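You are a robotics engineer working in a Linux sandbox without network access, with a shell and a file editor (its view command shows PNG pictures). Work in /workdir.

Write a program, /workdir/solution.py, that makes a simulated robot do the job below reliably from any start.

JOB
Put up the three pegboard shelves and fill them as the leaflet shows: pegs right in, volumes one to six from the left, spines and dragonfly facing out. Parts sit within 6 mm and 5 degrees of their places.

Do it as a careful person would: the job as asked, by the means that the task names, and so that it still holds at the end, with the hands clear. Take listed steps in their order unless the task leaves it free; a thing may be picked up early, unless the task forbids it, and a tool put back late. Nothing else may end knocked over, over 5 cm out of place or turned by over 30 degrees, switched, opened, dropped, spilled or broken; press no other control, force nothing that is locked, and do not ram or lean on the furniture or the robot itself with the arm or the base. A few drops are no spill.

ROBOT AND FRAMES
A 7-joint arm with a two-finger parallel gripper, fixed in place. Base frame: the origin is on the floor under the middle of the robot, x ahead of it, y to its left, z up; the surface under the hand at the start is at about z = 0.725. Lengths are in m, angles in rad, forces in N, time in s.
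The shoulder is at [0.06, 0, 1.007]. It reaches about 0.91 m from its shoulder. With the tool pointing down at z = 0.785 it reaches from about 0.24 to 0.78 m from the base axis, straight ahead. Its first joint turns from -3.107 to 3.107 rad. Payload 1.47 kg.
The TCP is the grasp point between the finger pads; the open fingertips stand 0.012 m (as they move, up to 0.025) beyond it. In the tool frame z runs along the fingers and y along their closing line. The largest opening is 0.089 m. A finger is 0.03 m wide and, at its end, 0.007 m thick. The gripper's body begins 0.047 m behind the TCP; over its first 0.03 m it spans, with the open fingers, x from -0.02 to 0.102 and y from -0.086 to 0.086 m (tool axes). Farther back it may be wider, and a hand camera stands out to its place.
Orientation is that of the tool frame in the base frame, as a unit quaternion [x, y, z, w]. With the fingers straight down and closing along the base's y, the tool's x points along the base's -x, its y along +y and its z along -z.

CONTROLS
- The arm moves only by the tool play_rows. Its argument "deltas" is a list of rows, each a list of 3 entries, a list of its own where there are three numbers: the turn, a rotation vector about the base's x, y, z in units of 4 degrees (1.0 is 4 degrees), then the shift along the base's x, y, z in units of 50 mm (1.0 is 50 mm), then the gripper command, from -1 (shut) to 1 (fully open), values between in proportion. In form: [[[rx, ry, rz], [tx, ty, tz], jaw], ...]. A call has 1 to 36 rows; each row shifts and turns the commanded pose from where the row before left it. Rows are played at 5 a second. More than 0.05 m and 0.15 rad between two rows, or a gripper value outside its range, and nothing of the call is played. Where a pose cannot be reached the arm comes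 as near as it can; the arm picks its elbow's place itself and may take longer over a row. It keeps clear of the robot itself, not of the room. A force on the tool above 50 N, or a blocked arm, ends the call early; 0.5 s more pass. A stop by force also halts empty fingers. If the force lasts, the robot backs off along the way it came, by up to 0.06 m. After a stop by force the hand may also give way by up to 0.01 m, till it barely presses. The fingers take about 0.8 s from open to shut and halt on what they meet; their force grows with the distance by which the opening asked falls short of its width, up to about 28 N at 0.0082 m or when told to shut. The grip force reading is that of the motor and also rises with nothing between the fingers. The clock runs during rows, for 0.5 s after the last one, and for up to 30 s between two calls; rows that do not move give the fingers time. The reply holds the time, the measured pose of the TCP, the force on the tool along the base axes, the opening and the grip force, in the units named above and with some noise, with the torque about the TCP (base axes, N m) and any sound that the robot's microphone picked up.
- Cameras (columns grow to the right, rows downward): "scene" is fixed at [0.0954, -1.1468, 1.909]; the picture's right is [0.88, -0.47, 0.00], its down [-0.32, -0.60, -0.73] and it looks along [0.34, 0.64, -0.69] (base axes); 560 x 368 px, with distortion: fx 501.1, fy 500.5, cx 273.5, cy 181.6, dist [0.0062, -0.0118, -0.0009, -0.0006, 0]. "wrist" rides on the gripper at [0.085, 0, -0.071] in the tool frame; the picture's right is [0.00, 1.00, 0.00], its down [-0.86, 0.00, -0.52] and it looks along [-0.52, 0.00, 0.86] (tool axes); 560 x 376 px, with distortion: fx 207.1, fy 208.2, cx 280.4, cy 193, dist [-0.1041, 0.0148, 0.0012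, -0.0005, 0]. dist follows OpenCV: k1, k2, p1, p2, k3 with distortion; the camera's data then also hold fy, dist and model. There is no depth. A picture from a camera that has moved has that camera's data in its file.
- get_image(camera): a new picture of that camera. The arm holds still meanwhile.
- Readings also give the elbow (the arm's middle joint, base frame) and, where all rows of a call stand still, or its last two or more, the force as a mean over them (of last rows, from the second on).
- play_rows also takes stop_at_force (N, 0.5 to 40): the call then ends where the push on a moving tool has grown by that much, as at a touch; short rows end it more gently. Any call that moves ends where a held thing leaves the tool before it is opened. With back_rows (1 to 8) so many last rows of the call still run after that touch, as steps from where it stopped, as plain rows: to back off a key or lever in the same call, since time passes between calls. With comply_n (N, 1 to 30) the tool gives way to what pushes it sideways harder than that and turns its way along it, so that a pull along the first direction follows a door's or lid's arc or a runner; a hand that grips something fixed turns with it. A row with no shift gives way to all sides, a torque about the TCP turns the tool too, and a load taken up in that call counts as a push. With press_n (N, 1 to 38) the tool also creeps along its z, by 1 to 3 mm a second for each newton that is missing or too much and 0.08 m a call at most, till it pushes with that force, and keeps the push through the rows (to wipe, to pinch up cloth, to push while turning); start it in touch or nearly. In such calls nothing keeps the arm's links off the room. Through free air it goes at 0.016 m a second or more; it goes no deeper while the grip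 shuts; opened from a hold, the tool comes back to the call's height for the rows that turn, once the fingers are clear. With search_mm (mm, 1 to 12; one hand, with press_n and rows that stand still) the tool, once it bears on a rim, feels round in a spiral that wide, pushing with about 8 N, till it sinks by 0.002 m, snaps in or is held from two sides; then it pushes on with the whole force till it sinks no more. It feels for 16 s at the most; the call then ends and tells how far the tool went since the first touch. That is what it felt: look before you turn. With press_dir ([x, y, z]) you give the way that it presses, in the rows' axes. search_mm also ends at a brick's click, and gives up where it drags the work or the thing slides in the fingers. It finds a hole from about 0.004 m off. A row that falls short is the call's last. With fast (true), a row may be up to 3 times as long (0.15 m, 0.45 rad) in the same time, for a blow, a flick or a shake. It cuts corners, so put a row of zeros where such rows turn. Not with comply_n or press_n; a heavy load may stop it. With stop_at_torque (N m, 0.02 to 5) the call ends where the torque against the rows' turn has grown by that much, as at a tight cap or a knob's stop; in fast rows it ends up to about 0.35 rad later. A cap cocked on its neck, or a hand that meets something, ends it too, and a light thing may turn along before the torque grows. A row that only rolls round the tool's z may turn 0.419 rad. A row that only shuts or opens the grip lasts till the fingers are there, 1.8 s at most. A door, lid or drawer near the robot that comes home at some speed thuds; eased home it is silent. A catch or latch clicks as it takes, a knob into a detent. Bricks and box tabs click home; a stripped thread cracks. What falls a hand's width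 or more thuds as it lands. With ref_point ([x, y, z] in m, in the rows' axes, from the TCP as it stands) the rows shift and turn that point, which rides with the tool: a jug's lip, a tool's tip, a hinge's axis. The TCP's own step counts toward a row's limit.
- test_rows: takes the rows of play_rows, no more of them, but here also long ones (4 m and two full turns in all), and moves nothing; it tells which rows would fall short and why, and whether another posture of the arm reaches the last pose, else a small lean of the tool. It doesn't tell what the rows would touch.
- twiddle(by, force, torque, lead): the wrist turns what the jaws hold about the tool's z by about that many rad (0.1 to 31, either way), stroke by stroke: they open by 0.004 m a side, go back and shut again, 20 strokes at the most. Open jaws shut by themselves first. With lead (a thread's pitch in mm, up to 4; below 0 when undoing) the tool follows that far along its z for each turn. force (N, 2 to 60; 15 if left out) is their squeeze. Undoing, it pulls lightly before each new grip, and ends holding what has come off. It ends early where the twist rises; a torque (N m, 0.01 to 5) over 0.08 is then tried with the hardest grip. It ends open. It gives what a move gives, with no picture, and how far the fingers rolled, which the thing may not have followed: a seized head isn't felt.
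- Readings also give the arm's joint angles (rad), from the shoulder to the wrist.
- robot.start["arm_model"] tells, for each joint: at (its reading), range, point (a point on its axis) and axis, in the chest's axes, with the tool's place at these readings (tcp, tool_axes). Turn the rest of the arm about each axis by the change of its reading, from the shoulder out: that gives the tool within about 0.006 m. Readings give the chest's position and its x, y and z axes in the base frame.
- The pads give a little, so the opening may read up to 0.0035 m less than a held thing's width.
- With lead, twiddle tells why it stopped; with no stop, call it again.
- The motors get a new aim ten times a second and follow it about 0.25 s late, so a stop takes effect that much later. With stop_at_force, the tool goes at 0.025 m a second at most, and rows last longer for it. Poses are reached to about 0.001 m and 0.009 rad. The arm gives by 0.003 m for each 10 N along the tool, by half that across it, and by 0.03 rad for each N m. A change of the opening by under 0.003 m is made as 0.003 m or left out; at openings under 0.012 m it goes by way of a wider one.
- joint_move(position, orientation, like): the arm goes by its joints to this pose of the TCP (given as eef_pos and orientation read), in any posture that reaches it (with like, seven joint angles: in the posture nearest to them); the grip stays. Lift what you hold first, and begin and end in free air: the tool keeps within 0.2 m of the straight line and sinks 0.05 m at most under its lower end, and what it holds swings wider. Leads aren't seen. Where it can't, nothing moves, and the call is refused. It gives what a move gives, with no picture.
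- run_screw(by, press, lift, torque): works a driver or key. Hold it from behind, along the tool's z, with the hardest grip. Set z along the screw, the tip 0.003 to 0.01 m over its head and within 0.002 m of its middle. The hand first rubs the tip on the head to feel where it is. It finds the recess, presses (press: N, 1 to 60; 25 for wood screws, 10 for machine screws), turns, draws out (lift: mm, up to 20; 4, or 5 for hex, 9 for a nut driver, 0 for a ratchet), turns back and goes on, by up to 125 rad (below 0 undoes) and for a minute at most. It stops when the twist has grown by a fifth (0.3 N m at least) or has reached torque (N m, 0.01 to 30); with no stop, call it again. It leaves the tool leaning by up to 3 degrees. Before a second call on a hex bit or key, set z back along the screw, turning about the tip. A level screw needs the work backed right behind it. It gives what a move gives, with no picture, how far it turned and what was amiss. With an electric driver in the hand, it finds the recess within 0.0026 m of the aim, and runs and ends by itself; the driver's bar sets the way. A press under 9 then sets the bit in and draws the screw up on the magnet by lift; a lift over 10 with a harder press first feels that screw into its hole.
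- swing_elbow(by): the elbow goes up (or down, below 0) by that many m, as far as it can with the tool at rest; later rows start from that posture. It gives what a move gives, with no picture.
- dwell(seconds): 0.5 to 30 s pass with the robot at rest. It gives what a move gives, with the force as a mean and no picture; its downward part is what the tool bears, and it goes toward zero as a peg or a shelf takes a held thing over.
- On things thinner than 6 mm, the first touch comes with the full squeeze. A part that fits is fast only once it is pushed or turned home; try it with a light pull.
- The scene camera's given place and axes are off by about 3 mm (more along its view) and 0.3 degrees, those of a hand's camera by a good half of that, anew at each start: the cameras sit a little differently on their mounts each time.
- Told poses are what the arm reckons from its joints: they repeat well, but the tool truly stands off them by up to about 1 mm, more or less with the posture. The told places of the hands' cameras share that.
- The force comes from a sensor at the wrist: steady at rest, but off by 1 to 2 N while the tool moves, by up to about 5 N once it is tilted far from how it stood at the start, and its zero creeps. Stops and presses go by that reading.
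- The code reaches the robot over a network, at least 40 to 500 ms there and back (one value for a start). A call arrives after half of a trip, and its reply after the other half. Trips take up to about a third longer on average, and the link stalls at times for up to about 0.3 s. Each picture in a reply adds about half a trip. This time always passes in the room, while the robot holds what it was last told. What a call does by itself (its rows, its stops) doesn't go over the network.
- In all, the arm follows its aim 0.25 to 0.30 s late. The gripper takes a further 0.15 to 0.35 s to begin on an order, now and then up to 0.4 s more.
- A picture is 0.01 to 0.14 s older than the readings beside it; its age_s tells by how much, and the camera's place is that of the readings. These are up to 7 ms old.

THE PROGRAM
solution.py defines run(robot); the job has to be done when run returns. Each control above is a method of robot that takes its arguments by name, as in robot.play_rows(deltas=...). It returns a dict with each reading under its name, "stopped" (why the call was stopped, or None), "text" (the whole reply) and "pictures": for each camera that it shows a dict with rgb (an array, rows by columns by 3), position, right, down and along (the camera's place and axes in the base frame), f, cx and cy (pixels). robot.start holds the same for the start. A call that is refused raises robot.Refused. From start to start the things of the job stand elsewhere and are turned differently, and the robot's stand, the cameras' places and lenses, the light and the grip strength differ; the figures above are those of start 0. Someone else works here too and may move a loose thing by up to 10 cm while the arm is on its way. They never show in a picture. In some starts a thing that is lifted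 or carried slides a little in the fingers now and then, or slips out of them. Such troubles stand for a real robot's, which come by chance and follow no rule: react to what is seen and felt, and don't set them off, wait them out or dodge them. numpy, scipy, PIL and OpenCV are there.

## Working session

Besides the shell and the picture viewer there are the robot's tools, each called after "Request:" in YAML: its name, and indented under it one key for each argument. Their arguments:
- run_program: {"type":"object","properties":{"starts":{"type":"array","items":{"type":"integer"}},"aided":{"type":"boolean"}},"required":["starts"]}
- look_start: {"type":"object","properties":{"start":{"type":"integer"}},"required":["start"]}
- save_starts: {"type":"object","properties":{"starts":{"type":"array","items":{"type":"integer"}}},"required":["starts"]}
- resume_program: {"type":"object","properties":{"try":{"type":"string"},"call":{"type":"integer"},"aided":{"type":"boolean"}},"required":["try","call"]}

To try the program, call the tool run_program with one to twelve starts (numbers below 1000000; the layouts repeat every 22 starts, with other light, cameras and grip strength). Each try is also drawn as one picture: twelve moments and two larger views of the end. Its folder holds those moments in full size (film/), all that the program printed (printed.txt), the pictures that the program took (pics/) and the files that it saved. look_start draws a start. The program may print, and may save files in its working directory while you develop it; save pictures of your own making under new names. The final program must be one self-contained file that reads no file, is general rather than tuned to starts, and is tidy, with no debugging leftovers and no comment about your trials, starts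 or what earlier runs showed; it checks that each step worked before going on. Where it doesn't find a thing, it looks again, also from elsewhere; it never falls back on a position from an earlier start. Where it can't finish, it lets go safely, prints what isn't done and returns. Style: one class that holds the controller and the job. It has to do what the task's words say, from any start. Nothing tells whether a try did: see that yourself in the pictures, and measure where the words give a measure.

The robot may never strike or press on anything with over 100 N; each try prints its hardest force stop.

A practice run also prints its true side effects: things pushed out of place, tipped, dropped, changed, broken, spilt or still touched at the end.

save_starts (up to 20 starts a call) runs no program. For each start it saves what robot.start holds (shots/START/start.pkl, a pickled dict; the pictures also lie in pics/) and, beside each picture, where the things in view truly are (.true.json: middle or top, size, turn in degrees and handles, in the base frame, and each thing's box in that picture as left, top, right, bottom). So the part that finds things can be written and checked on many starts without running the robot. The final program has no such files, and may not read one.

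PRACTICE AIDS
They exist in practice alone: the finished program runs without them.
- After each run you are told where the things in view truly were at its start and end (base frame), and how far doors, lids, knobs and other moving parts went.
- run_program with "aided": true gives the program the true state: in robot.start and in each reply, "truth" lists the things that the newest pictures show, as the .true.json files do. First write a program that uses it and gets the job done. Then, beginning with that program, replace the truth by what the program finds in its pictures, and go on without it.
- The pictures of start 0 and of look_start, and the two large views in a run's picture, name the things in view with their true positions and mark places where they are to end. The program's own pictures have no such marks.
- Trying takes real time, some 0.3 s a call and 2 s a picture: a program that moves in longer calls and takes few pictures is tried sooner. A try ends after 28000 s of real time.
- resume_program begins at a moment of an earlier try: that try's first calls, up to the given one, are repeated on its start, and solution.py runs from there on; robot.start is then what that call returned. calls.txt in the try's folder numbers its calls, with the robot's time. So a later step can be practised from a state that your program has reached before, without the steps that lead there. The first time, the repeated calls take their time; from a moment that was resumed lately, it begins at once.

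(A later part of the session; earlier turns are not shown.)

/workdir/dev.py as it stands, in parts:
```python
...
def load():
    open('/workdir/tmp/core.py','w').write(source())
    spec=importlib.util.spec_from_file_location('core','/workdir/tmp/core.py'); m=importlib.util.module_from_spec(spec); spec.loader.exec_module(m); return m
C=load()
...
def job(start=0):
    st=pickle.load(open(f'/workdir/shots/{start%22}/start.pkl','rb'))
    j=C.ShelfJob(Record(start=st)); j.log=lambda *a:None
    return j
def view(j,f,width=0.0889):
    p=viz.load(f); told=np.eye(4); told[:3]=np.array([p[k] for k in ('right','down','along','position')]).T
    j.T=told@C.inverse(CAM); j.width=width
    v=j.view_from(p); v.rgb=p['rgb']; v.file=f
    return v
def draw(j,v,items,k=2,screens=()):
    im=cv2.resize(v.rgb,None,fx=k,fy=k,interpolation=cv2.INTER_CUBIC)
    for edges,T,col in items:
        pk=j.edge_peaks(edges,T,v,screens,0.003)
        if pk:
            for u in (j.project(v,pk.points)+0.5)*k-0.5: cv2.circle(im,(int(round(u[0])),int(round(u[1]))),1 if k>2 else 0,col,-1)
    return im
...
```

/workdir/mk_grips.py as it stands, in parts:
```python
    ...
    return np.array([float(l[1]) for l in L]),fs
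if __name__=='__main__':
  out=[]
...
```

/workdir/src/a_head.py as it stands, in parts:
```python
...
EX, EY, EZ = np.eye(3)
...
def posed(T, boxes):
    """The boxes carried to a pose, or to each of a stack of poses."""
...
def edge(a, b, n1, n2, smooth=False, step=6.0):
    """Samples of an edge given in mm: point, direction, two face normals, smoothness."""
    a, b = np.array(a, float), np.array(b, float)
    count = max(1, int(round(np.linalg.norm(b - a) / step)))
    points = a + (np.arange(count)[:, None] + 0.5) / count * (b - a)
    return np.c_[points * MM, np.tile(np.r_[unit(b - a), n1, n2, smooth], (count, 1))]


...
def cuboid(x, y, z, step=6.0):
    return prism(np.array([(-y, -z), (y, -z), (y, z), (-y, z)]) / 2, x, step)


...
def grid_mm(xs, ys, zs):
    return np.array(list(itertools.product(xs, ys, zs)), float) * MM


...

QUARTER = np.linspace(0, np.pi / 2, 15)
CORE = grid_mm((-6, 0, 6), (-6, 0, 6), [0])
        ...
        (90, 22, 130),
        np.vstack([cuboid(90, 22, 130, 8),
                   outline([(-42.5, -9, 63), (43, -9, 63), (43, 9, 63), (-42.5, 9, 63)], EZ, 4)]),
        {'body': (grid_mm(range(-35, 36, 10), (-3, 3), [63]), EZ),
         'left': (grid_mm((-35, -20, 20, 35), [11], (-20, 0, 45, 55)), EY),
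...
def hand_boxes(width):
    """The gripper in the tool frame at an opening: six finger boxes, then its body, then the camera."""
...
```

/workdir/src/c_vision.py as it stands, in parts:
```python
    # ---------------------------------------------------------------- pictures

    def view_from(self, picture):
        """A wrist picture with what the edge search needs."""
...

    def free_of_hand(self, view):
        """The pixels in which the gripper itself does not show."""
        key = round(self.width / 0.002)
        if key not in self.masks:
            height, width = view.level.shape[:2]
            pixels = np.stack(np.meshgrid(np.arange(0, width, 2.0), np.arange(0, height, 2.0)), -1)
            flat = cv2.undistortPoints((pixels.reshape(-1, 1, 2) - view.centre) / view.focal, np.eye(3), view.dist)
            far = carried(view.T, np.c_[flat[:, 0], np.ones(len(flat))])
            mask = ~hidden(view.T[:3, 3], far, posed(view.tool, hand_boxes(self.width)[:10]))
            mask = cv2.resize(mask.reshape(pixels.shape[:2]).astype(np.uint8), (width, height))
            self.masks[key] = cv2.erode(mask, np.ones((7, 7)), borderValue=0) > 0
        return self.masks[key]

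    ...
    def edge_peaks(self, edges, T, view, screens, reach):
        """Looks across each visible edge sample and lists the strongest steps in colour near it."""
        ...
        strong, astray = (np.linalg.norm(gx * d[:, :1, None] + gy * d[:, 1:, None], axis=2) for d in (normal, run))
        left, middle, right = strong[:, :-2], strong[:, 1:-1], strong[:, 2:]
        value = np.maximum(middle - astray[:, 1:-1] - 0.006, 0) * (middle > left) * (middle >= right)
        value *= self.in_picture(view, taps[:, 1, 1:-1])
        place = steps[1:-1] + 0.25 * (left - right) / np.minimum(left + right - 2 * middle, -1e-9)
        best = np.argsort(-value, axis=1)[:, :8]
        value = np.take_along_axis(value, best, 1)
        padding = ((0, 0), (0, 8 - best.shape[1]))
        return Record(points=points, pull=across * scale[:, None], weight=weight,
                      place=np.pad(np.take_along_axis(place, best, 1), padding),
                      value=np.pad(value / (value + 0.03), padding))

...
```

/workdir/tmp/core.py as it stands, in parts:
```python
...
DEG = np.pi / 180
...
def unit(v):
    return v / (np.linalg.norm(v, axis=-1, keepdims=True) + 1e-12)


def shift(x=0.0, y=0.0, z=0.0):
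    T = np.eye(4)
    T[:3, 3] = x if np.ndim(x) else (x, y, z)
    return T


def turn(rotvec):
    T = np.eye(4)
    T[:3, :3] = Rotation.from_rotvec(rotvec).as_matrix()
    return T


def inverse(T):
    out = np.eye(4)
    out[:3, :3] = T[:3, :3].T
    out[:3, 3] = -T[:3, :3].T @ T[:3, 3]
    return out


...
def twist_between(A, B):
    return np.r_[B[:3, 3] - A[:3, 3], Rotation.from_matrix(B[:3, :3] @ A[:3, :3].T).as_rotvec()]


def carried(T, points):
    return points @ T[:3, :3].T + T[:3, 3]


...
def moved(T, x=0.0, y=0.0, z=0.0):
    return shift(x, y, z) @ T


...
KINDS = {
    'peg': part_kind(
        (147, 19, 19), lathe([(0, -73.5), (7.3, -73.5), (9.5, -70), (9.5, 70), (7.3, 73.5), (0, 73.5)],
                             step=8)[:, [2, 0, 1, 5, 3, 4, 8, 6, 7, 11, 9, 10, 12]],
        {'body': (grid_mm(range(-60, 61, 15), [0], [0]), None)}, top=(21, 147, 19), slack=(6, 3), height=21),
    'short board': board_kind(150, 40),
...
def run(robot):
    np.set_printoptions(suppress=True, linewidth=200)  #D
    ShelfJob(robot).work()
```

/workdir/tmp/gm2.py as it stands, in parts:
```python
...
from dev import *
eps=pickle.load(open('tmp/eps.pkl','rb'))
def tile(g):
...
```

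View /workdir/tmp/m.png

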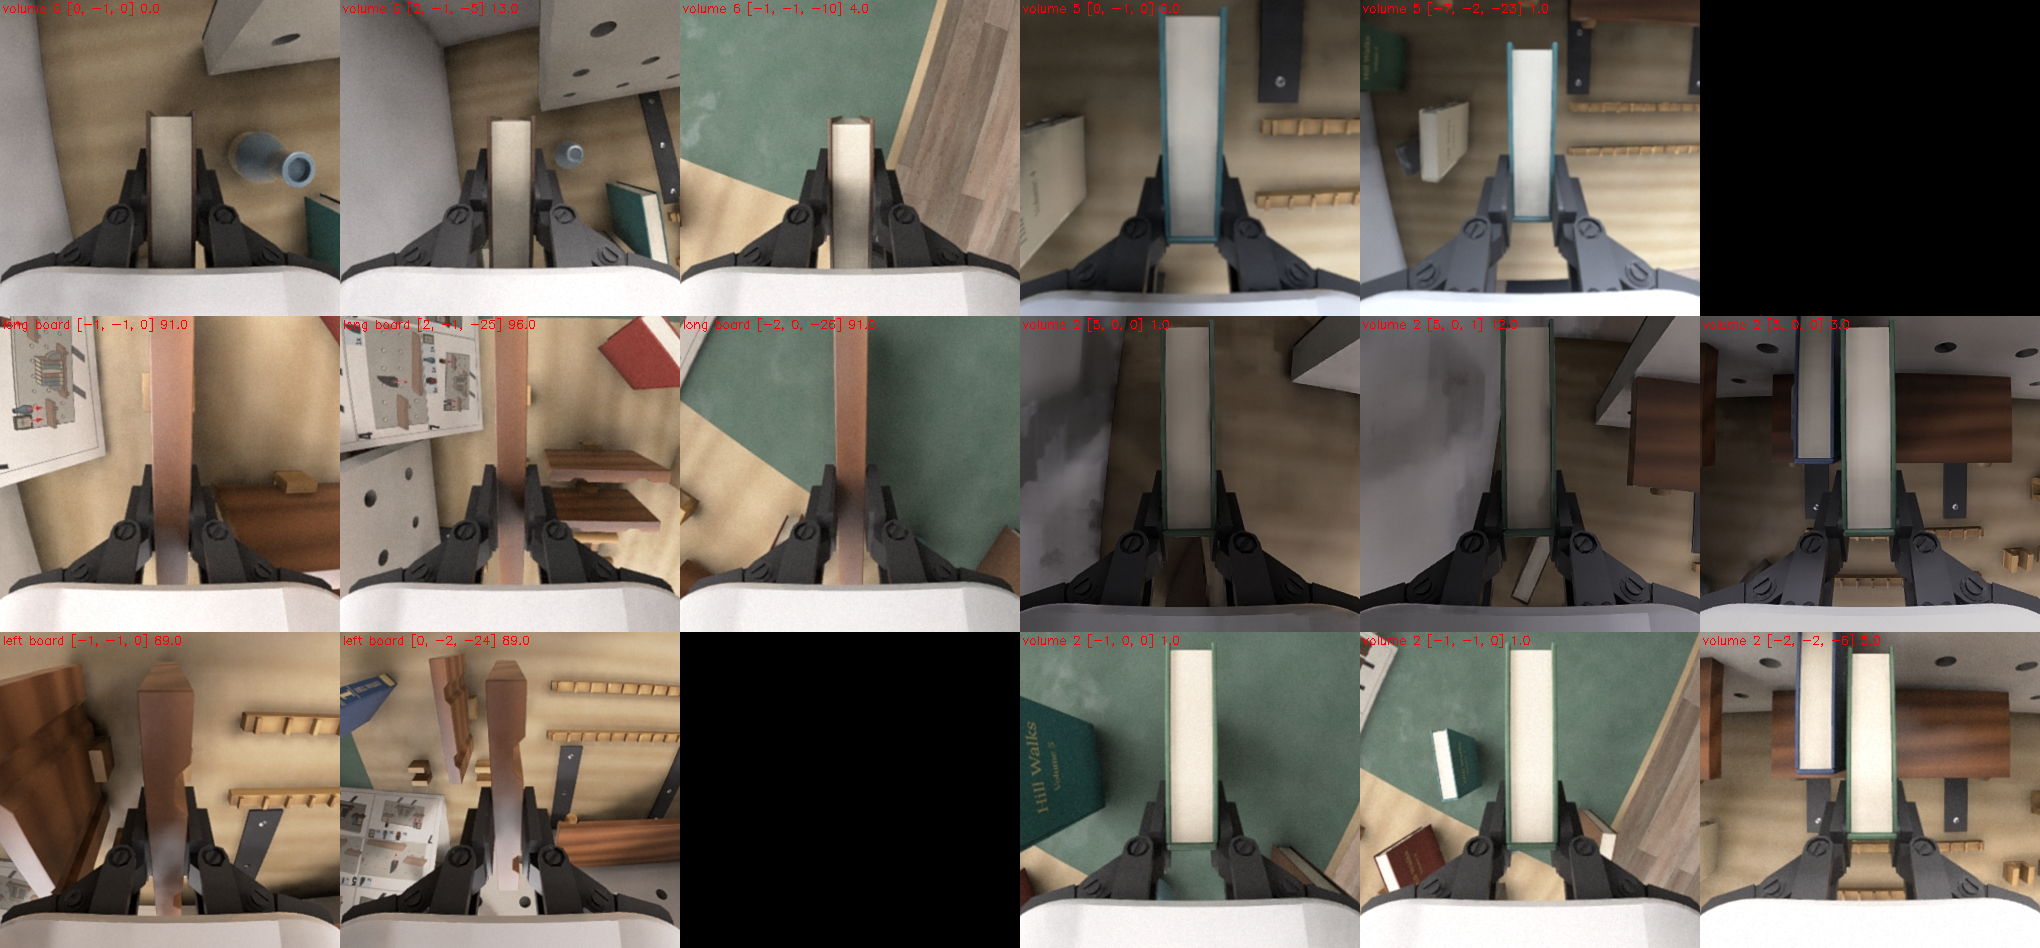

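```bash
cd /workdir && python - <<'E'
import re
p='src/c_vision.py'; s=open(p).read()
s=s.replace("return Record(points=points, pull=across * scale[:, None], weight=weight,","return Record(index=np.nonzero(ok)[0], points=points, pull=across * scale[:, None], weight=weight,")
open(p,'w').write(s)
E
cat > t_grip.py <<'E'
from dev import *
import time,itertools,collections
from scipy.spatial.transform import Rotation
np.set_printoptions(suppress=True,linewidth=200)
eps=pickle.load(open('tmp/eps.pkl','rb'))
MM=.001; DEG=np.pi/180
jobs={}
def getjob(run):
    n=int(run.split('start')[1])
    if n not in jobs:
        j=job(n); p=j.robot.start['pictures']['wrist']; told=np.eye(4); told[:3]=np.array([p[k] for k in ('right','down','along','position')]).T
        told[:3,:3]=Rotation.from_matrix(told[:3,:3]).as_matrix()
        j.cam=C.inverse(j.T)@told; jobs[n]=j
    return jobs[n]
def getview(j,g):
    p=viz.load(g['file']); told=np.eye(4); told[:3]=np.array([p[k] for k in ('right','down','along','position')]).T
    told[:3,:3]=Rotation.from_matrix(told[:3,:3]).as_matrix()
    j.T=told@C.inverse(j.cam); j.width=g['width']; j.mount=g['mount']; j.cast=g['cast']
    v=j.view_from(p); v.rgb=p['rgb']; return v
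def learn(j,shape,T,v):
    along=C.unit(np.cross(j.T[:3,1],C.EZ))
    fit=j.fit(shape.edges,T,[v],[],np.array([np.r_[along*.012,0,0,0]]))
    if fit.spread[0]<.03 and fit.score>0.3: T=fit.T
    T=j.fit(shape.edges,T,[v],[],np.array([np.r_[j.T[:3,1]*.002,0,0,0]])).T
    pk=j.edge_peaks(shape.edges,T,v,[],.003)
    val=pk.value*np.exp(-.5*(pk.place/1.5)**2); k=val.argmax(1); r=np.arange(len(k))
    edges=shape.edges.copy()
    edges[pk.index,:3]+=(pk.pull*(pk.place[r,k]/(pk.pull**2).sum(1))[:,None])@T[:3,:3]
    return T,np.delete(edges,pk.index[val[r,k]<.15],0),fit
def track(j,edges,T,v):
    y=j.T[:3,1]; pad=C.carried(j.T,.009*C.EZ)
    out=[]
    for down,ang in [(0,0)]+list(itertools.product((0.004,.016,.028),(0,-12,12,-26,26))):
        d=C.unit(-C.EZ+y*y[2])
        S=C.shift(pad+d*down)@C.turn(y*ang*DEG)@C.shift(-pad)@T
        moves=np.array([np.r_[j.T[:3,0]*.007,0,0,0],np.r_[j.T[:3,2]*.007,0,0,0],np.r_[np.cross(y,S[:3,3]-pad),y]*7*DEG])
        if not out:
            f=j.fit(edges,S,[v],[],moves*.1,(1,))
        else: f=j.fit(edges,S,[v],[],moves)
        out.append(f)
    return out
if __name__=='__main__':
  kinds=sys.argv[1:]
  for e in eps:
    if e[0]['kind'] not in kinds: continue
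    j=getjob(e[0]['run']); shape=C.KINDS[e[0]['kind']]
    v=getview(j,e[0]); T0=j.T@e[0]['grip']
    T,edges,fit=learn(j,shape,T0,v); grip=C.inverse(j.T)@T
    def err(g,T): return 'none' if g['off'] is None else ((T[:3,3]-(j.T@g['grip'])[:3,3])*1000-g['off']).round().astype(int).tolist()
    ref=j.fit(edges,T,[v],[],np.array([np.r_[j.T[:3,1]*.0005,0,0,0]]),(1,)).score
    line=f"{e[0]['run'][5:]} {e[0]['t']:.0f} {e[0]['name'][:8]} e{err(e[0],T)} r{ref:.2f}"
    for g in e[1:]:
        v=getview(j,g); out=track(j,edges,j.T@grip,v); b=max(out,key=lambda f:f.score)
        tw=C.twist_between(j.T@grip,b.T)
        line+=f" | {out[0].score:.2f} {b.score:.2f} d{np.linalg.norm(tw[:3])*1000:.0f} a{tw[3:]@j.T[:3,1]/DEG:.0f} e{err(g,b.T)}"
    print(line.replace(', ',','))
E
time python t_grip.py book | cut -c5-
```

```text
start7 103 volume 1 e[1,-1,0] r0.70 | 0.63 0.64 d0 a-0 e[1,-1,1] | 0.58 0.59 d1 a3 e[2,-2,0]
start7 146 volume 3 e[0,1,0] r0.74 | 0.60 0.60 d1 a0 e[1,1,0] | 0.54 0.54 d0 a0 e[0,0,0]
start7 194 volume 4 e[0,0,0] r0.71 | 0.65 0.65 d0 a-0 e[0,-1,0] | 0.54 0.54 d1 a-1 e[0,0,0]
start7 713 volume 5 e[0,0,0] r0.69 | 0.61 0.61 d0 a0 e[0,0,-1] | 0.51 0.51 d0 a0 e[0,0,0]
start8 119 volume 3 e[-4,0,0] r0.72 | 0.52 0.54 d1 a1 e[-4,0,1] | 0.54 0.54 d1 a1 e[-2,3,1]
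start8 164 volume 4 e[-1,1,0] r0.75 | 0.48 0.48 d0 a0 e[-1,1,-1] | 0.51 0.51 d0 a0 e[0,1,0]
start8 207 volume 5 e[-5,-2,0] r0.70 | 0.54 0.54 d0 a-0 e[-5,-2,0] | 0.50 0.52 d2 a1 e[-2,5,-2]
start8 251 volume 1 e[-1,0,0] r0.72 | 0.69 0.70 d2 a1 e[0,1,-1] | 0.61 0.61 d4 a4 e[2,-3,-1]
start3 117 volume 3 e[2,-1,0] r0.73 | 0.57 0.60 d2 a-2 e[0,-2,1] | 0.64 0.65 d2 a1 e[0,-3,-1]
start3 201 volume 5 e[3,0,0] r0.71 | 0.66 0.66 d1 a-1 e[2,0,0] | 0.55 0.59 d1 a2 e[0,-3,1]
start3 662 volume 1 e[1,-1,0] r0.58 | 0.53 0.54 d1 a0 e[1,-1,0] | 0.45 0.45 d3 a2 e[2,-3,-1]
start3 800 volume 3 e[-1,-2,0] r0.72 | 0.69 0.69 d0 a0 e[-1,-2,0] | 0.65 0.65 d0 a0 e[-1,-3,0]
start3 888 volume 1 e[-1,-2,0] r0.72 | 0.61 0.62 d2 a2 e[1,-3,-2] | 0.65 0.67 d0 a-0 e[1,-1,-1]
start3 927 volume 6 e[1,-1,0] r0.75 | 0.57 0.57 d0 a0 e[1,-1,-1] | 0.49 0.49 d0 a0 e[0,-3,1]
start3 966 volume 2 e[2,-1,0] r0.71 | 0.66 0.66 d1 a-1 e[1,-1,-1] | 0.61 0.61 d1 a2 e[3,-2,1]
start3 1013 volume 3 e[1,-2,0] r0.74 | 0.58 0.59 d2 a3 e[2,-3,0] | 0.63 0.64 d3 a3 e[5,-1,1]
start3 1063 volume 4 e[1,0,0] r0.61 | 0.49 0.49 d0 a0 e[1,-1,0] | 0.44 0.46 d2 a-1 e[-1,-1,2]
start3 1114 volume 5 e[-1,-1,0] r0.71 | 0.64 0.64 d0 a0 e[-1,-2,0] | 0.68 0.68 d1 a1 e[1,-2,1]
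start3 1170 volume 6 e[0,-3,0] r0.71 | 0.63 0.64 d1 a1 e[0,-4,-1] | 0.59 0.60 d1 a1 e[3,-1,0]
start5 106 volume 1 e[2,-1,0] r0.69 | 0.54 0.55 d2 a1 e[1,0,-2] | 0.61 0.61 d1 a-0 e[2,-1,0]
start5 139 volume 3 e[1,0,0] r0.72 | 0.58 0.58 d0 a-0 e[1,1,0] | 0.59 0.59 d0 a-0 e[2,0,1]
start7 124 volume 1 e[-2,1,0] r0.68 | 0.62 0.63 d0 a-0 e[-2,0,-2] | 0.58 0.58 d0 a-0 e[-1,2,0]
start7 168 volume 3 e[1,1,0] r0.72 | 0.57 0.57 d1 a1 e[1,1,0] | 0.51 0.56 d10 a-0 e[-2,7,-1]
start7 213 volume 4 e[0,0,0] r0.68 | 0.65 0.65 d0 a0 e[0,0,0] | 0.53 0.53 d1 a-1 e[-1,0,0]
start7 740 volume 5 e[0,0,0] r0.71 | 0.66 0.66 d0 a0 e[0,0,-2] | 0.56 0.56 d0 a0 e[0,-1,1]
start7 945 volume 1 e[1,-1,0] r0.72 | 0.70 0.70 d1 a1 e[0,-1,-2] | 0.64 0.64 d0 a1 e[1,0,0]
start7 985 volume 2 e[-5,0,0] r0.71 | 0.64 0.64 d0 a1 e[-4,0,-1] | 0.64 0.65 d1 a-1 e[-4,0,1]
start7 1043 volume 3 e[0,0,0] r0.73 | 0.66 0.68 d2 a-1 e[0,1,0] | 0.68 0.69 d0 a0 e[0,0,0]
start7 1102 volume 4 e[0,0,0] r0.64 | 0.61 0.61 d0 a0 e[0,0,0] | 0.62 0.62 d1 a1 e[1,0,0]
start7 1163 volume 5 e[1,-1,0] r0.70 | 0.60 0.60 d0 a-0 e[0,0,0] | 0.62 0.62 d0 a0 e[2,0,0]
start7 1218 volume 6 e[1,-1,0] r0.70 | 0.63 0.63 d0 a0 e[1,0,0] | 0.65 0.65 d0 a0 e[1,0,-1]
start8 130 volume 3 e[-4,1,0] r0.72 | 0.48 0.48 d1 a-0 e[-3,1,0] | 0.54 0.54 d1 a1 e[-1,4,1]
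start8 175 volume 4 e[-3,1,0] r0.70 | 0.45 0.45 d0 a0 e[-2,2,0] | 0.53 0.53 d1 a1 e[-2,2,0]
start8 218 volume 5 e[-3,-2,0] r0.72 | 0.58 0.58 d0 a-0 e[-4,-1,-2] | 0.55 0.55 d0 a0 e[-1,3,0]
start8 262 volume 1 e[1,0,0] r0.75 | 0.73 0.73 d0 a-0 e[-1,2,0] | 0.56 0.56 d1 a-1 e[0,1,0]
start12 92 volume 4 e[-6,-1,0] r0.62 | 0.48 0.49 d0 a0 e[-6,-1,-3] | 0.38 0.40 d10 a-1 e[-8,9,-4]
start12 168 volume 5 e[1,-1,0] r0.73 | 0.66 0.68 d1 a-0 e[0,-2,-2] | 0.45 0.47 d1 a1 e[0,-2,-1]
start12 332 volume 3 e[-6,1,0] r0.68 | 0.56 0.56 d1 a1 e[-5,0,0] | 0.55 0.55 d0 a-0 e[-4,4,0]
start12 827 volume 1 e[1,-1,0] r0.71 | 0.66 0.66 d1 a1 e[1,-1,-1] | 0.68 0.68 d0 a-0 e[1,-1,1]
start12 861 volume 2 e[1,-1,0] r0.68 | 0.64 0.64 d0 a-0 e[1,-2,0] | 0.67 0.67 d0 a1 e[1,-1,0]
start12 908 volume 3 e[-2,0,0] r0.69 | 0.64 0.68 d2 a1 e[-1,-1,-1] | 0.67 0.70 d2 a1 e[0,-1,-1]
start12 954 volume 4 e[-2,0,0] r0.62 | 0.51 0.51 d0 a-0 e[-2,0,-1] | 0.55 0.55 d1 a2 e[0,-2,1]
start12 1000 volume 5 e[-1,-1,0] r0.70 | 0.64 0.64 d0 a0 e[-1,0,0] | 0.59 0.61 d1 a-1 e[0,-2,1]
start12 1049 volume 6 e[-2,-2,0] r0.65 | 0.60 0.62 d1 a1 e[-1,-2,-1] | 0.62 0.63 d2 a0 e[0,-2,0]
start13 84 volume 3 e[-2,0,0] r0.71 | 0.61 0.61 d1 a0 e[-1,0,1] | 0.58 0.58 d1 a1 e[1,0,1]
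start13 608 volume 2 e[2,1,0] r0.71 | 0.65 0.65 d0 a-0 e[1,0,0] | 0.64 0.64 d0 a-0 e[2,0,1]
start13 642 volume 3 e[1,0,0] r0.71 | 0.67 0.67 d0 a-0 e[1,-1,-1] | 0.66 0.66 d1 a0 e[2,1,0]
start13 690 volume 4 e[-1,1,0] r0.70 | 0.62 0.62 d2 a2 e[1,-1,0] | 0.59 0.60 d1 a1 e[1,0,1]
start13 739 volume 1 e[-1,1,0] r0.78 | 0.58 0.59 d2 a1 e[1,0,-2] | 0.44 0.45 d0 a1 e[0,0,-1]
start13 790 volume 6 e[-1,0,0] r0.76 | 0.61 0.61 d1 a-0 e[-2,0,0] | 0.53 0.64 d6 a-3 e[-1,0,0]
start14 82 volume 3 e[-3,1,0] r0.69 | 0.63 0.63 d0 a0 e[-4,1,-1] | 0.54 0.54 d3 a-1 e[-1,4,-2]
start14 118 volume 6 e[0,0,0] r0.59 | 0.42 0.55 d5 a0 e[-3,1,1] | 0.34 0.47 d9 a5 e[0,-1,1]
start14 580 volume 5 e[-1,-1,0] r0.67 | 0.56 0.56 d0 a0 e[-1,-1,1] | 0.50 0.53 d1 a0 e[-1,1,0]
start14 734 volume 1 e[1,0,0] r0.71 | 0.69 0.69 d0 a0 e[1,-1,0] | 0.68 0.69 d1 a1 e[1,1,0]
start14 770 volume 2 e[1,1,0] r0.51 | 0.40 0.41 d2 a-2 e[1,0,1] | 0.34 0.34 d2 a1 e[1,-1,-1]
start14 803 volume 2 e[0,-1,0] r0.69 | 0.63 0.63 d1 a0 e[-1,2,1] | 0.55 0.61 d7 a-7 e[-3,0,1]
start14 849 volume 3 e[0,-1,0] r0.70 | 0.68 0.68 d1 a-1 e[-1,-1,-1] | 0.64 0.67 d2 a2 e[3,0,0]
start14 894 volume 4 e[0,0,0] r0.70 | 0.68 0.68 d0 a0 e[0,-1,0] | 0.64 0.64 d1 a1 e[1,0,0]
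start14 935 volume 5 e[0,-1,0] r0.75 | 0.64 0.64 d0 a0 e[2,-1,3] | 0.63 0.70 d3 a-4 e[1,0,1]
start14 977 volume 6 e[-1,0,0] r0.70 | 0.61 0.62 d2 a-1 e[-1,-1,0] | 0.61 0.61 d1 a-1 e[-1,0,0]
start15 101 volume 3 e[-2,1,0] r0.75 | 0.59 0.59 d0 a0 e[-3,1,0] | 0.65 0.65 d1 a1 e[-1,2,-1]
start15 142 volume 4 e[0,0,0] r0.69 | 0.60 0.60 d0 a0 e[-1,-1,-3] | 0.41 0.45 d1 a1 e[-1,1,0]
start15 179 volume 5 e[0,1,0] r0.74 | 0.66 0.66 d1 a0 e[1,1,-1] | 0.49 0.54 d6 a-5 e[0,4,1]
start15 740 volume 1 e[-2,0,0] r0.70 | 0.70 0.71 d3 a3 e[1,1,-1]
start16 92 volume 1 e[-9,1,0] r0.71 | 0.54 0.56 d2 a1 e[-11,0,-1] | 0.47 0.50 d2 a6 e[-3,7,1]
start16 127 volume 3 e[1,2,0] r0.74 | 0.50 0.50 d0 a0 e[1,2,0] | 0.47 0.47 d1 a-1 e[3,0,0]
start16 161 volume 6 e[2,1,0] r0.68 | 0.45 0.45 d1 a1 e[3,0,1] | 0.51 0.51 d0 a0 e[1,-3,0]
start16 567 volume 5 e[0,0,0] r0.72 | 0.66 0.66 d1 a0 e[-1,1,0]
start17 85 volume 3 e[0,-1,0] r0.73 | 0.64 0.64 d1 a-0 e[0,0,0] | 0.58 0.58 d1 a0 e[0,1,0]
start17 119 volume 5 e[0,0,0] r0.71 | 0.68 0.68 d2 a-1 e[1,-1,0] | 0.56 0.56 d2 a-2 e[-1,-1,0]
start17 199 volume 1 e[0,-1,0] r0.67 | 0.60 0.60 d1 a1 e[0,-1,0] | 0.51 0.59 d6 a2 e[-5,5,-1]
start17 235 volume 4 e[-1,-1,0] r0.63 | 0.53 0.53 d0 a0 e[0,-2,0] | 0.54 0.56 d0 a-0 e[-2,0,0]
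start18 101 volume 1 e[-2,0,0] r0.73 | 0.56 0.56 d1 a0 e[0,0,1]
start18 134 volume 3 e[-1,0,0] r0.67 | 0.48 0.48 d1 a-2 e[-2,0,0] | 0.38 0.47 d12 a-0 e[-4,10,-4]
start18 175 volume 6 e[-1,1,0] r0.65 | 0.60 0.60 d0 a0 e[-2,0,-1] | 0.38 0.43 d4 a-0 e[1,-2,4]
start18 669 volume 5 e[0,0,0] r0.68 | 0.28 0.64 d24 a-1 e[0,1,-1]
start19 106 volume 1 e[0,-1,0] r0.73 | 0.60 0.60 d1 a0 e[0,-2,0] | 0.52 0.60 d11 a-0 e[-4,9,-5]
start19 141 volume 6 e[1,-1,0] r0.62 | 0.56 0.56 d1 a3 e[2,-1,-1] | 0.56 0.56 d0 a-0 e[0,-2,0]
start19 215 volume 3 e[-2,-1,0] r0.70 | 0.63 0.65 d2 a1 e[-3,0,0] | 0.59 0.59 d2 a3 e[0,-2,-1]
start19 251 volume 5 e[-1,-1,0] r0.71 | 0.71 0.71 d0 a-0 e[-1,-1,0] | 0.57 0.57 d1 a0 e[-1,0,0]
real	0m27.356s
user	0m35.837s
sys	0m0.298s
```

```bash
cd /workdir && cat > tmp/gm3.py <<'E'
import sys; sys.path.insert(0,'/workdir')
from t_grip import *
rows=[]
for a in sys.argv[1:]:
    r,t=a.split(':')
    e=[e for e in eps if e[0]['run'].endswith('start'+r) and abs(e[0]['t']-float(t))<.6][0]
    j=getjob(e[0]['run']); shape=C.KINDS[e[0]['kind']]
    v=getview(j,e[0]); T0=j.T@e[0]['grip']; T,edges,fit=learn(j,shape,T0,v); grip=C.inverse(j.T)@T
    ts=[draw(j,v,[(shape.edges,C.moved(T0,*(e[0]['off']*.001 if e[0]['off'] is not None else (0,0,0))),(255,0,0)),(edges,T,(0,255,0))],3)]
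    for g in e[1:]:
        v=getview(j,g); b=max(track(j,edges,j.T@grip,v),key=lambda f:f.score)
        ts.append(draw(j,v,[(edges,j.T@grip,(255,0,0)),(edges,b.T,(0,255,0))],3))
    ts=[t[240:1040,640:1040] for t in ts]
    rows.append(np.hstack([ts[0],ts[-1]]))
im=np.hstack(rows)
cv2.imwrite('tmp/m.png',cv2.resize(im[...,::-1],None,fx=min(1,2000/im.shape[1]),fy=min(1,2000/im.shape[1]),interpolation=cv2.INTER_AREA))
E
python tmp/gm3.py 8:119 16:92 18:134
```

```text
(no output)
```

View /workdir/tmp/m.png

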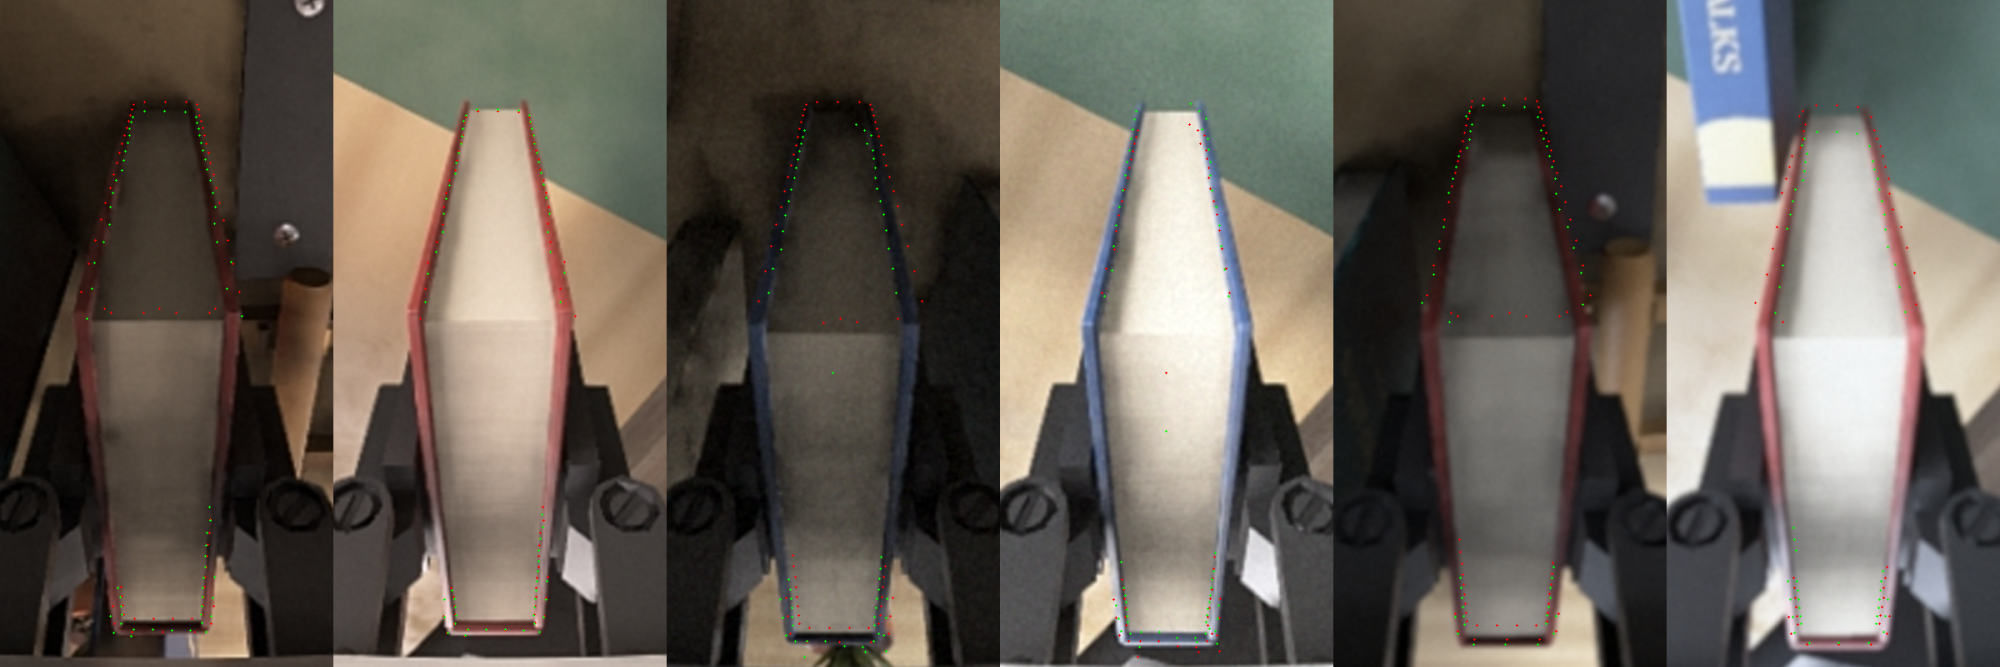

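```bash
cd /workdir && python - <<'E'
p='src/a_head.py'; s=open(p).read()
old=s[s.index("        np.vstack([cuboid(90, 22, 130, 8),"):s.index("        {'body': (grid_mm(range(-35, 36, 10), (-3, 3), [63]), EZ),")]
s=s.replace(old,"        book_edges(),\n")
s=s.replace('''QUARTER = np.linspace''','''def book_edges():
    """The covers, which are open at the fore-edge, and the three faces of the page block."""
    covers = cuboid(90, 22, 130, 8)
    parts = [covers[(covers[:, 0] < 0.0449) | (np.abs(covers[:, 4]) < 0.5)]]
    for s in (-1, 1):
        parts += [edge((-42.5, y, 63 * s), (43, y, 63 * s), s * EZ, s * EZ, step=5) for y in (-9, 9)]
        parts += [edge((-42.5, -8, 63 * s), (-42.5, 8, 63 * s), s * EZ, s * EZ, step=2.5),
                  edge((43, -8, 63 * s), (43, 8, 63 * s), s * EZ, EX, step=2),
                  edge((43, 9 * s, -63), (43, 9 * s, 63), EX, EX, step=8)]
    return np.vstack(parts)


QUARTER = np.linspace''')
open(p,'w').write(s)
p='src/c_vision.py'; s=open(p).read()
s=s.replace('''    def free_of_hand(self, view):
        """The pixels in which the gripper itself does not show."""
        key = round(self.width / 0.002)''','''    def free_of_hand(self, view):
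        """The pixels in which the gripper does not show; the fingers do not count while they hold something."""
        key = round(self.width / 0.002), not self.held''')
s=s.replace("posed(view.tool, hand_boxes(self.width)[:10]))","posed(view.tool, hand_boxes(self.width)[6 if self.held else 0:10]))")
open(p,'w').write(s)
p='t_grip.py'; s=open(p).read()
s=s.replace("j.T=told@C.inverse(j.cam);","j.held=True; j.T=told@C.inverse(j.cam);")
s=s.replace("[v],[],","[v],fingers(j),").replace("T,v,[],.003","T,v,fingers(j),.003")
s=s.replace("def learn(","def fingers(j): return C.posed(j.T,C.hand_boxes(j.width+.003)[:6])\ndef learn(")
s=s.replace("    print(line.replace(', ',','))","""    if bad: print(line.replace(', ',','))""")
s=s.replace("    for g in e[1:]:\n        v=getview(j,g); out","    bad=err(e[0],T)!='none' and np.abs(err(e[0],T)).max()>3\n    for g in e[1:]:\n        v=getview(j,g); out")
s=s.replace("        line+=f","        bad|=np.linalg.norm(tw[:3])>.0035 or np.linalg.norm(tw[3:])>3.5*DEG\n        line+=f")
open(p,'w').write(s)
E
for k in book "long board" "short board" peg bookend frame vase plant; do python t_grip.py "$k" | cut -c5-; done
```

```text
start8 119 volume 3 e[-5,0,0] r0.79 | 0.58 0.59 d1 a-0 e[-5,0,0] | 0.55 0.55 d0 a-0 e[-2,4,1]
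start8 207 volume 5 e[-5,-2,0] r0.73 | 0.55 0.55 d1 a1 e[-4,-2,0] | 0.53 0.55 d2 a3 e[-2,3,-1]
start3 662 volume 1 e[1,-1,0] r0.77 | 0.66 0.67 d1 a1 e[2,-1,-1] | 0.56 0.58 d4 a3 e[2,-4,-1]
start8 130 volume 3 e[-4,1,0] r0.78 | 0.60 0.60 d1 a-0 e[-4,1,0] | 0.55 0.56 d0 a-1 e[-1,3,1]
start12 92 volume 4 e[-7,-1,0] r0.73 | 0.45 0.46 d5 a1 e[-3,-1,-3] | 0.38 0.46 d5 a-0 e[-1,0,2]
start12 332 volume 3 e[-6,-1,0] r0.81 | 0.71 0.71 d0 a-1 e[-6,-1,0] | 0.67 0.67 d0 a0 e[-5,3,0]
start13 790 volume 6 e[0,0,0] r0.80 | 0.68 0.68 d0 a-0 e[0,1,0] | 0.57 0.67 d6 a-4 e[0,0,-1]
start14 118 volume 6 e[0,0,0] r0.77 | 0.59 0.67 d5 a3 e[0,0,0] | 0.50 0.62 d10 a5 e[0,-1,0]
start14 803 volume 2 e[0,-2,0] r0.77 | 0.69 0.69 d0 a-0 e[0,-1,0] | 0.52 0.66 d7 a-8 e[1,0,-1]
start15 179 volume 5 e[0,1,0] r0.78 | 0.70 0.70 d3 a1 e[-2,1,0] | 0.53 0.59 d5 a-3 e[0,3,1]
start17 85 volume 3 e[7,0,0] r0.77 | 0.63 0.63 d1 a1 e[8,1,0] | 0.52 0.52 d1 a0 e[2,-7,1]
start18 101 volume 1 e[-4,0,0] r0.79 | 0.65 0.65 d1 a0 e[-3,0,0]
start18 175 volume 6 e[-1,1,0] r0.74 | 0.67 0.67 d0 a-0 e[-2,0,0] | 0.41 0.48 d5 a0 e[2,-3,4]
start18 669 volume 5 e[0,0,0] r0.76 | 0.34 0.68 d25 a-0 e[-2,1,-1]
start19 106 volume 1 e[4,0,0] r0.78 | 0.64 0.64 d0 a-0 e[3,-1,1] | 0.56 0.57 d1 a-0 e[1,-3,-1]
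start7 664 long boa e[-1,0,0] r0.67 | 0.52 0.54 d8 a-0 e[-1,7,-1] | 0.50 0.50 d1 a-2 e[0,1,0]
start8 507 long boa e[0,0,-1] r0.63 | 0.47 0.47 d4 a3 e[1,-4,0] | 0.46 0.47 d0 a-2 e[0,1,-1]
start8 671 long boa e[-2,-2,0] r0.72 | 0.53 0.54 d8 a-0 e[-10,-4,0] | 0.61 0.62 d1 a0 e[0,-2,0]
start14 416 long boa e[0,1,-1] r0.60 | 0.15 0.36 d29 a-3 e[0,10,-2] | 0.12 0.39 d28 a-3 e[-2,3,-2]
start14 542 long boa e[2,2,0] r0.60 | 0.46 0.46 d0 a-0 e[3,2,0] | 0.42 0.42 d6 a-1 e[1,2,0]
start17 608 long boa e[0,2,0] r0.61 | 0.54 0.54 d0 a-0 e[1,2,0] | 0.39 0.46 d6 a-1 e[1,2,-2]
start18 630 long boa e[3,-1,-1] r0.66 | 0.40 0.45 d4 a3 e[3,-2,1] | 0.20 0.30 d10 a4 e[1,-6,-1]
start17 651 left boa e[1,2,-1] r0.62 | 0.21 0.44 d24 a0 e[1,3,0]
start7 440 peg 3 e[-1,0,0] r0.60 | 0.47 0.48 d4 a1 e[-5,0,2] | 0.49 0.49 d0 a0 e[-1,1,-1]
start8 293 peg 1 e[2,1,0] r0.75 | 0.61 0.62 d2 a0 e[2,1,-2] | 0.58 0.60 d5 a-3 e[6,2,-3]
start8 353 peg 2 e[-1,0,0] r0.68 | 0.56 0.56 d1 a-0 e[0,1,-1] | 0.57 0.59 d7 a-5 e[7,1,-2]
start8 403 peg 3 e[-1,1,0] r0.62 | 0.49 0.49 d2 a3 e[-3,1,-3] | 0.57 0.58 d4 a-2 e[3,0,0]
start3 242 peg 1 e[3,0,0] r0.71 | 0.51 0.51 d2 a-0 e[5,-1,-2] | 0.59 0.59 d5 a-5 e[7,-1,-2]
start3 338 peg 2 e[0,-1,0] r0.58 | 0.44 0.44 d0 a1 e[1,-1,0] | 0.50 0.50 d4 a-0 e[4,-1,-3]
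start3 434 peg 4 e[2,-1,0] r0.62 | 0.48 0.49 d5 a-2 e[6,-1,-4] | 0.56 0.56 d3 a-0 e[4,-1,-2]
start3 529 peg 5 e[0,-1,0] r0.61 | 0.48 0.48 d0 a0 e[0,-1,0] | 0.42 0.44 d9 a-4 e[7,-1,-4]
start7 311 peg 1 e[-1,1,0] r0.69 | 0.63 0.63 d0 a0 e[-1,0,-1] | 0.54 0.56 d6 a-2 e[4,0,-4]
start7 480 peg 3 e[-1,1,0] r0.60 | 0.43 0.43 d5 a2 e[-6,0,2] | 0.46 0.50 d1 a1 e[-2,0,0]
start8 310 peg 1 e[2,1,0] r0.76 | 0.61 0.62 d2 a0 e[3,0,-2] | 0.60 0.63 d5 a-2 e[6,1,-2]
start8 367 peg 2 e[-1,1,0] r0.65 | 0.57 0.57 d1 a1 e[1,0,-1] | 0.54 0.59 d6 a-1 e[4,0,-4]
start8 563 peg 5 e[-1,1,0] r0.68 | 0.61 0.61 d1 a-0 e[0,1,0] | 0.49 0.50 d10 a-6 e[10,0,-3]
start8 613 peg 6 e[0,2,0] r0.69 | 0.64 0.64 d0 a-0 e[-1,2,0] | 0.54 0.55 d5 a-4 e[4,2,-1]
start12 284 peg 2 e[1,-1,0] r0.61 | 0.55 0.59 d3 a4 e[-2,-1,-1] | 0.52 0.53 d2 a1 e[1,-1,-2]
start12 366 peg 3 e[1,-1,0] r0.62 | 0.50 0.51 d3 a1 e[-1,-1,2] | 0.50 0.52 d5 a6 e[-4,-1,-1]
start12 456 peg 4 e[1,-1,-1] r0.57 | 0.55 0.58 d4 a5 e[-3,-1,-1] | 0.55 0.57 d0 a-1 e[1,-2,-1]
start12 542 peg 5 e[1,-1,0] r0.62 | 0.58 0.60 d4 a3 e[-2,-1,1] | 0.50 0.51 d2 a-2 e[3,-2,-2]
start13 152 peg 1 e[0,1,-1] r0.74 | 0.60 0.60 d1 a1 e[0,0,-1] | 0.57 0.60 d5 a-4 e[4,2,-2]
start13 213 peg 2 e[1,0,0] r0.63 | 0.61 0.63 d1 a0 e[1,1,-1] | 0.57 0.60 d5 a-2 e[5,0,-4]
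start13 264 peg 3 e[1,1,0] r0.65 | 0.54 0.55 d2 a1 e[1,1,-2] | 0.56 0.56 d4 a-1 e[4,1,-3]
start13 311 peg 4 e[1,0,0] r0.59 | 0.54 0.55 d1 a1 e[0,0,-1] | 0.56 0.58 d4 a-2 e[5,0,-3]
start13 358 peg 5 e[1,0,0] r0.68 | 0.56 0.56 d0 a1 e[1,2,-1] | 0.50 0.54 d9 a-7 e[9,0,-2]
start13 403 peg 6 e[0,1,0] r0.66 | 0.55 0.58 d3 a4 e[0,0,-3] | 0.54 0.56 d4 a-3 e[4,0,-3]
start14 191 peg 1 e[0,1,0] r0.68 | 0.53 0.55 d4 a3 e[2,1,-4] | 0.49 0.51 d4 a0 e[3,1,-1]
start16 235 peg 1 e[1,0,-1] r0.74 | 0.65 0.67 d2 a0 e[2,0,-1] | 0.63 0.64 d5 a-3 e[5,1,-3]
start16 276 peg 2 e[1,1,0] r0.66 | 0.59 0.59 d1 a1 e[1,0,-1] | 0.65 0.65 d4 a-3 e[4,0,-1]
start16 450 peg 5 e[2,0,0] r0.68 | 0.60 0.61 d1 a1 e[0,1,-1] | 0.55 0.56 d7 a-4 e[8,0,-4]
start16 489 peg 6 e[1,0,0] r0.69 | 0.62 0.62 d0 a-0 e[1,0,0] | 0.58 0.60 d5 a-3 e[5,0,-2]
start17 306 peg 1 e[0,-1,0] r0.71 | 0.62 0.64 d1 a1 e[1,-1,-1] | 0.56 0.58 d7 a-4 e[7,-1,-3]
start18 290 peg 1 e[0,1,0] r0.70 | 0.61 0.61 d2 a2 e[0,1,-2] | 0.26 0.56 d11 a-8 e[9,1,-4]
start18 454 peg 4 e[0,0,0] r0.60 | 0.59 0.59 d3 a4 e[-3,1,-2] | 0.50 0.50 d3 a-1 e[2,2,-2]
start18 535 peg 5 e[0,0,0] r0.64 | 0.59 0.60 d2 a2 e[-3,0,0] | 0.49 0.52 d6 a-6 e[6,2,-2]
start18 584 peg 6 e[0,1,0] r0.63 | 0.58 0.60 d0 a0 e[0,1,0] | 0.54 0.54 d4 a-4 e[4,2,-2]
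start19 286 peg 1 e[2,-2,0] r0.66 | 0.53 0.54 d2 a1 e[3,-2,-2] | 0.56 0.56 d5 a1 e[4,-1,-4]
start19 363 peg 2 e[1,-2,0] r0.55 | 0.53 0.55 d1 a2 e[0,-1,-1] | 0.52 0.53 d5 a-4 e[5,-1,0]
start19 454 peg 4 e[1,-1,0] r0.59 | 0.53 0.54 d3 a4 e[-3,-1,0] | 0.56 0.57 d1 a0 e[0,-1,0]
start19 532 peg 5 e[1,-2,0] r0.59 | 0.57 0.58 d3 a4 e[0,-2,-2] | 0.50 0.53 d4 a0 e[4,-2,-4]
start3 1226 right bo e[0,-2,0] r0.66 | 0.51 0.51 d2 a-4 e[0,-2,-2] | 0.56 0.59 d2 a-2 e[-2,-1,-1]
start12 131 left boo e[-2,1,0] r0.66 | 0.50 0.56 d2 a-3 e[-1,1,2] | 0.52 0.53 d2 a-4 e[-1,-1,2]
start14 1021 right bo e[7,5,0] r0.51 | 0.47 0.47 d0 a-0 e[7,6,0]
start19 178 left boo e[3,-2,-1] r0.63 | 0.42 0.46 d3 a5 e[4,-4,-1] | 0.49 0.53 d4 a6 e[5,-4,-3]
start13 906 vase enone r0.76 | 0.71 0.71 d1 a0 enone | 0.41 0.41 d5 a-2 enone
start17 272 vase enone r0.71 | 0.62 0.62 d1 a-1 enone | 0.36 0.45 d4 a3 enone
start7 396 plant enone r0.44 | 0.39 0.52 d2 a-13 enone | 0.23 0.44 d0 a-15 enone
start3 1318 plant enone r0.53 | 0.43 0.61 d3 a-13 enone | 0.30 0.42 d16 a-7 enone
start7 436 plant enone r0.46 | 0.39 0.53 d29 a-13 enone | 0.32 0.45 d16 a-12 enone
start12 201 plant enone r0.71 | 0.51 0.51 d2 a-1 enone | 0.46 0.51 d18 a-0 enone
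start12 1145 plant enone r0.51 | 0.46 0.46 d0 a-0 enone | 0.37 0.49 d24 a-12 enone
start14 1047 plant enone r0.55 | 0.51 0.54 d4 a-14 enone | 0.39 0.44 d23 a26 enone
start18 213 plant enone r0.54 | 0.33 0.52 d26 a-3 enone | 0.30 0.56 d8 a-3 enone
```

```bash
cd /workdir && sed -i 's/ts=\[t\[240:1040,640:1040\] for t in ts\]/ts=[t[240:1040,600:1080] for t in ts]/' tmp/gm3.py && python tmp/gm3.py 18:290 3:1318 18:213
```

```text
(no output)
```

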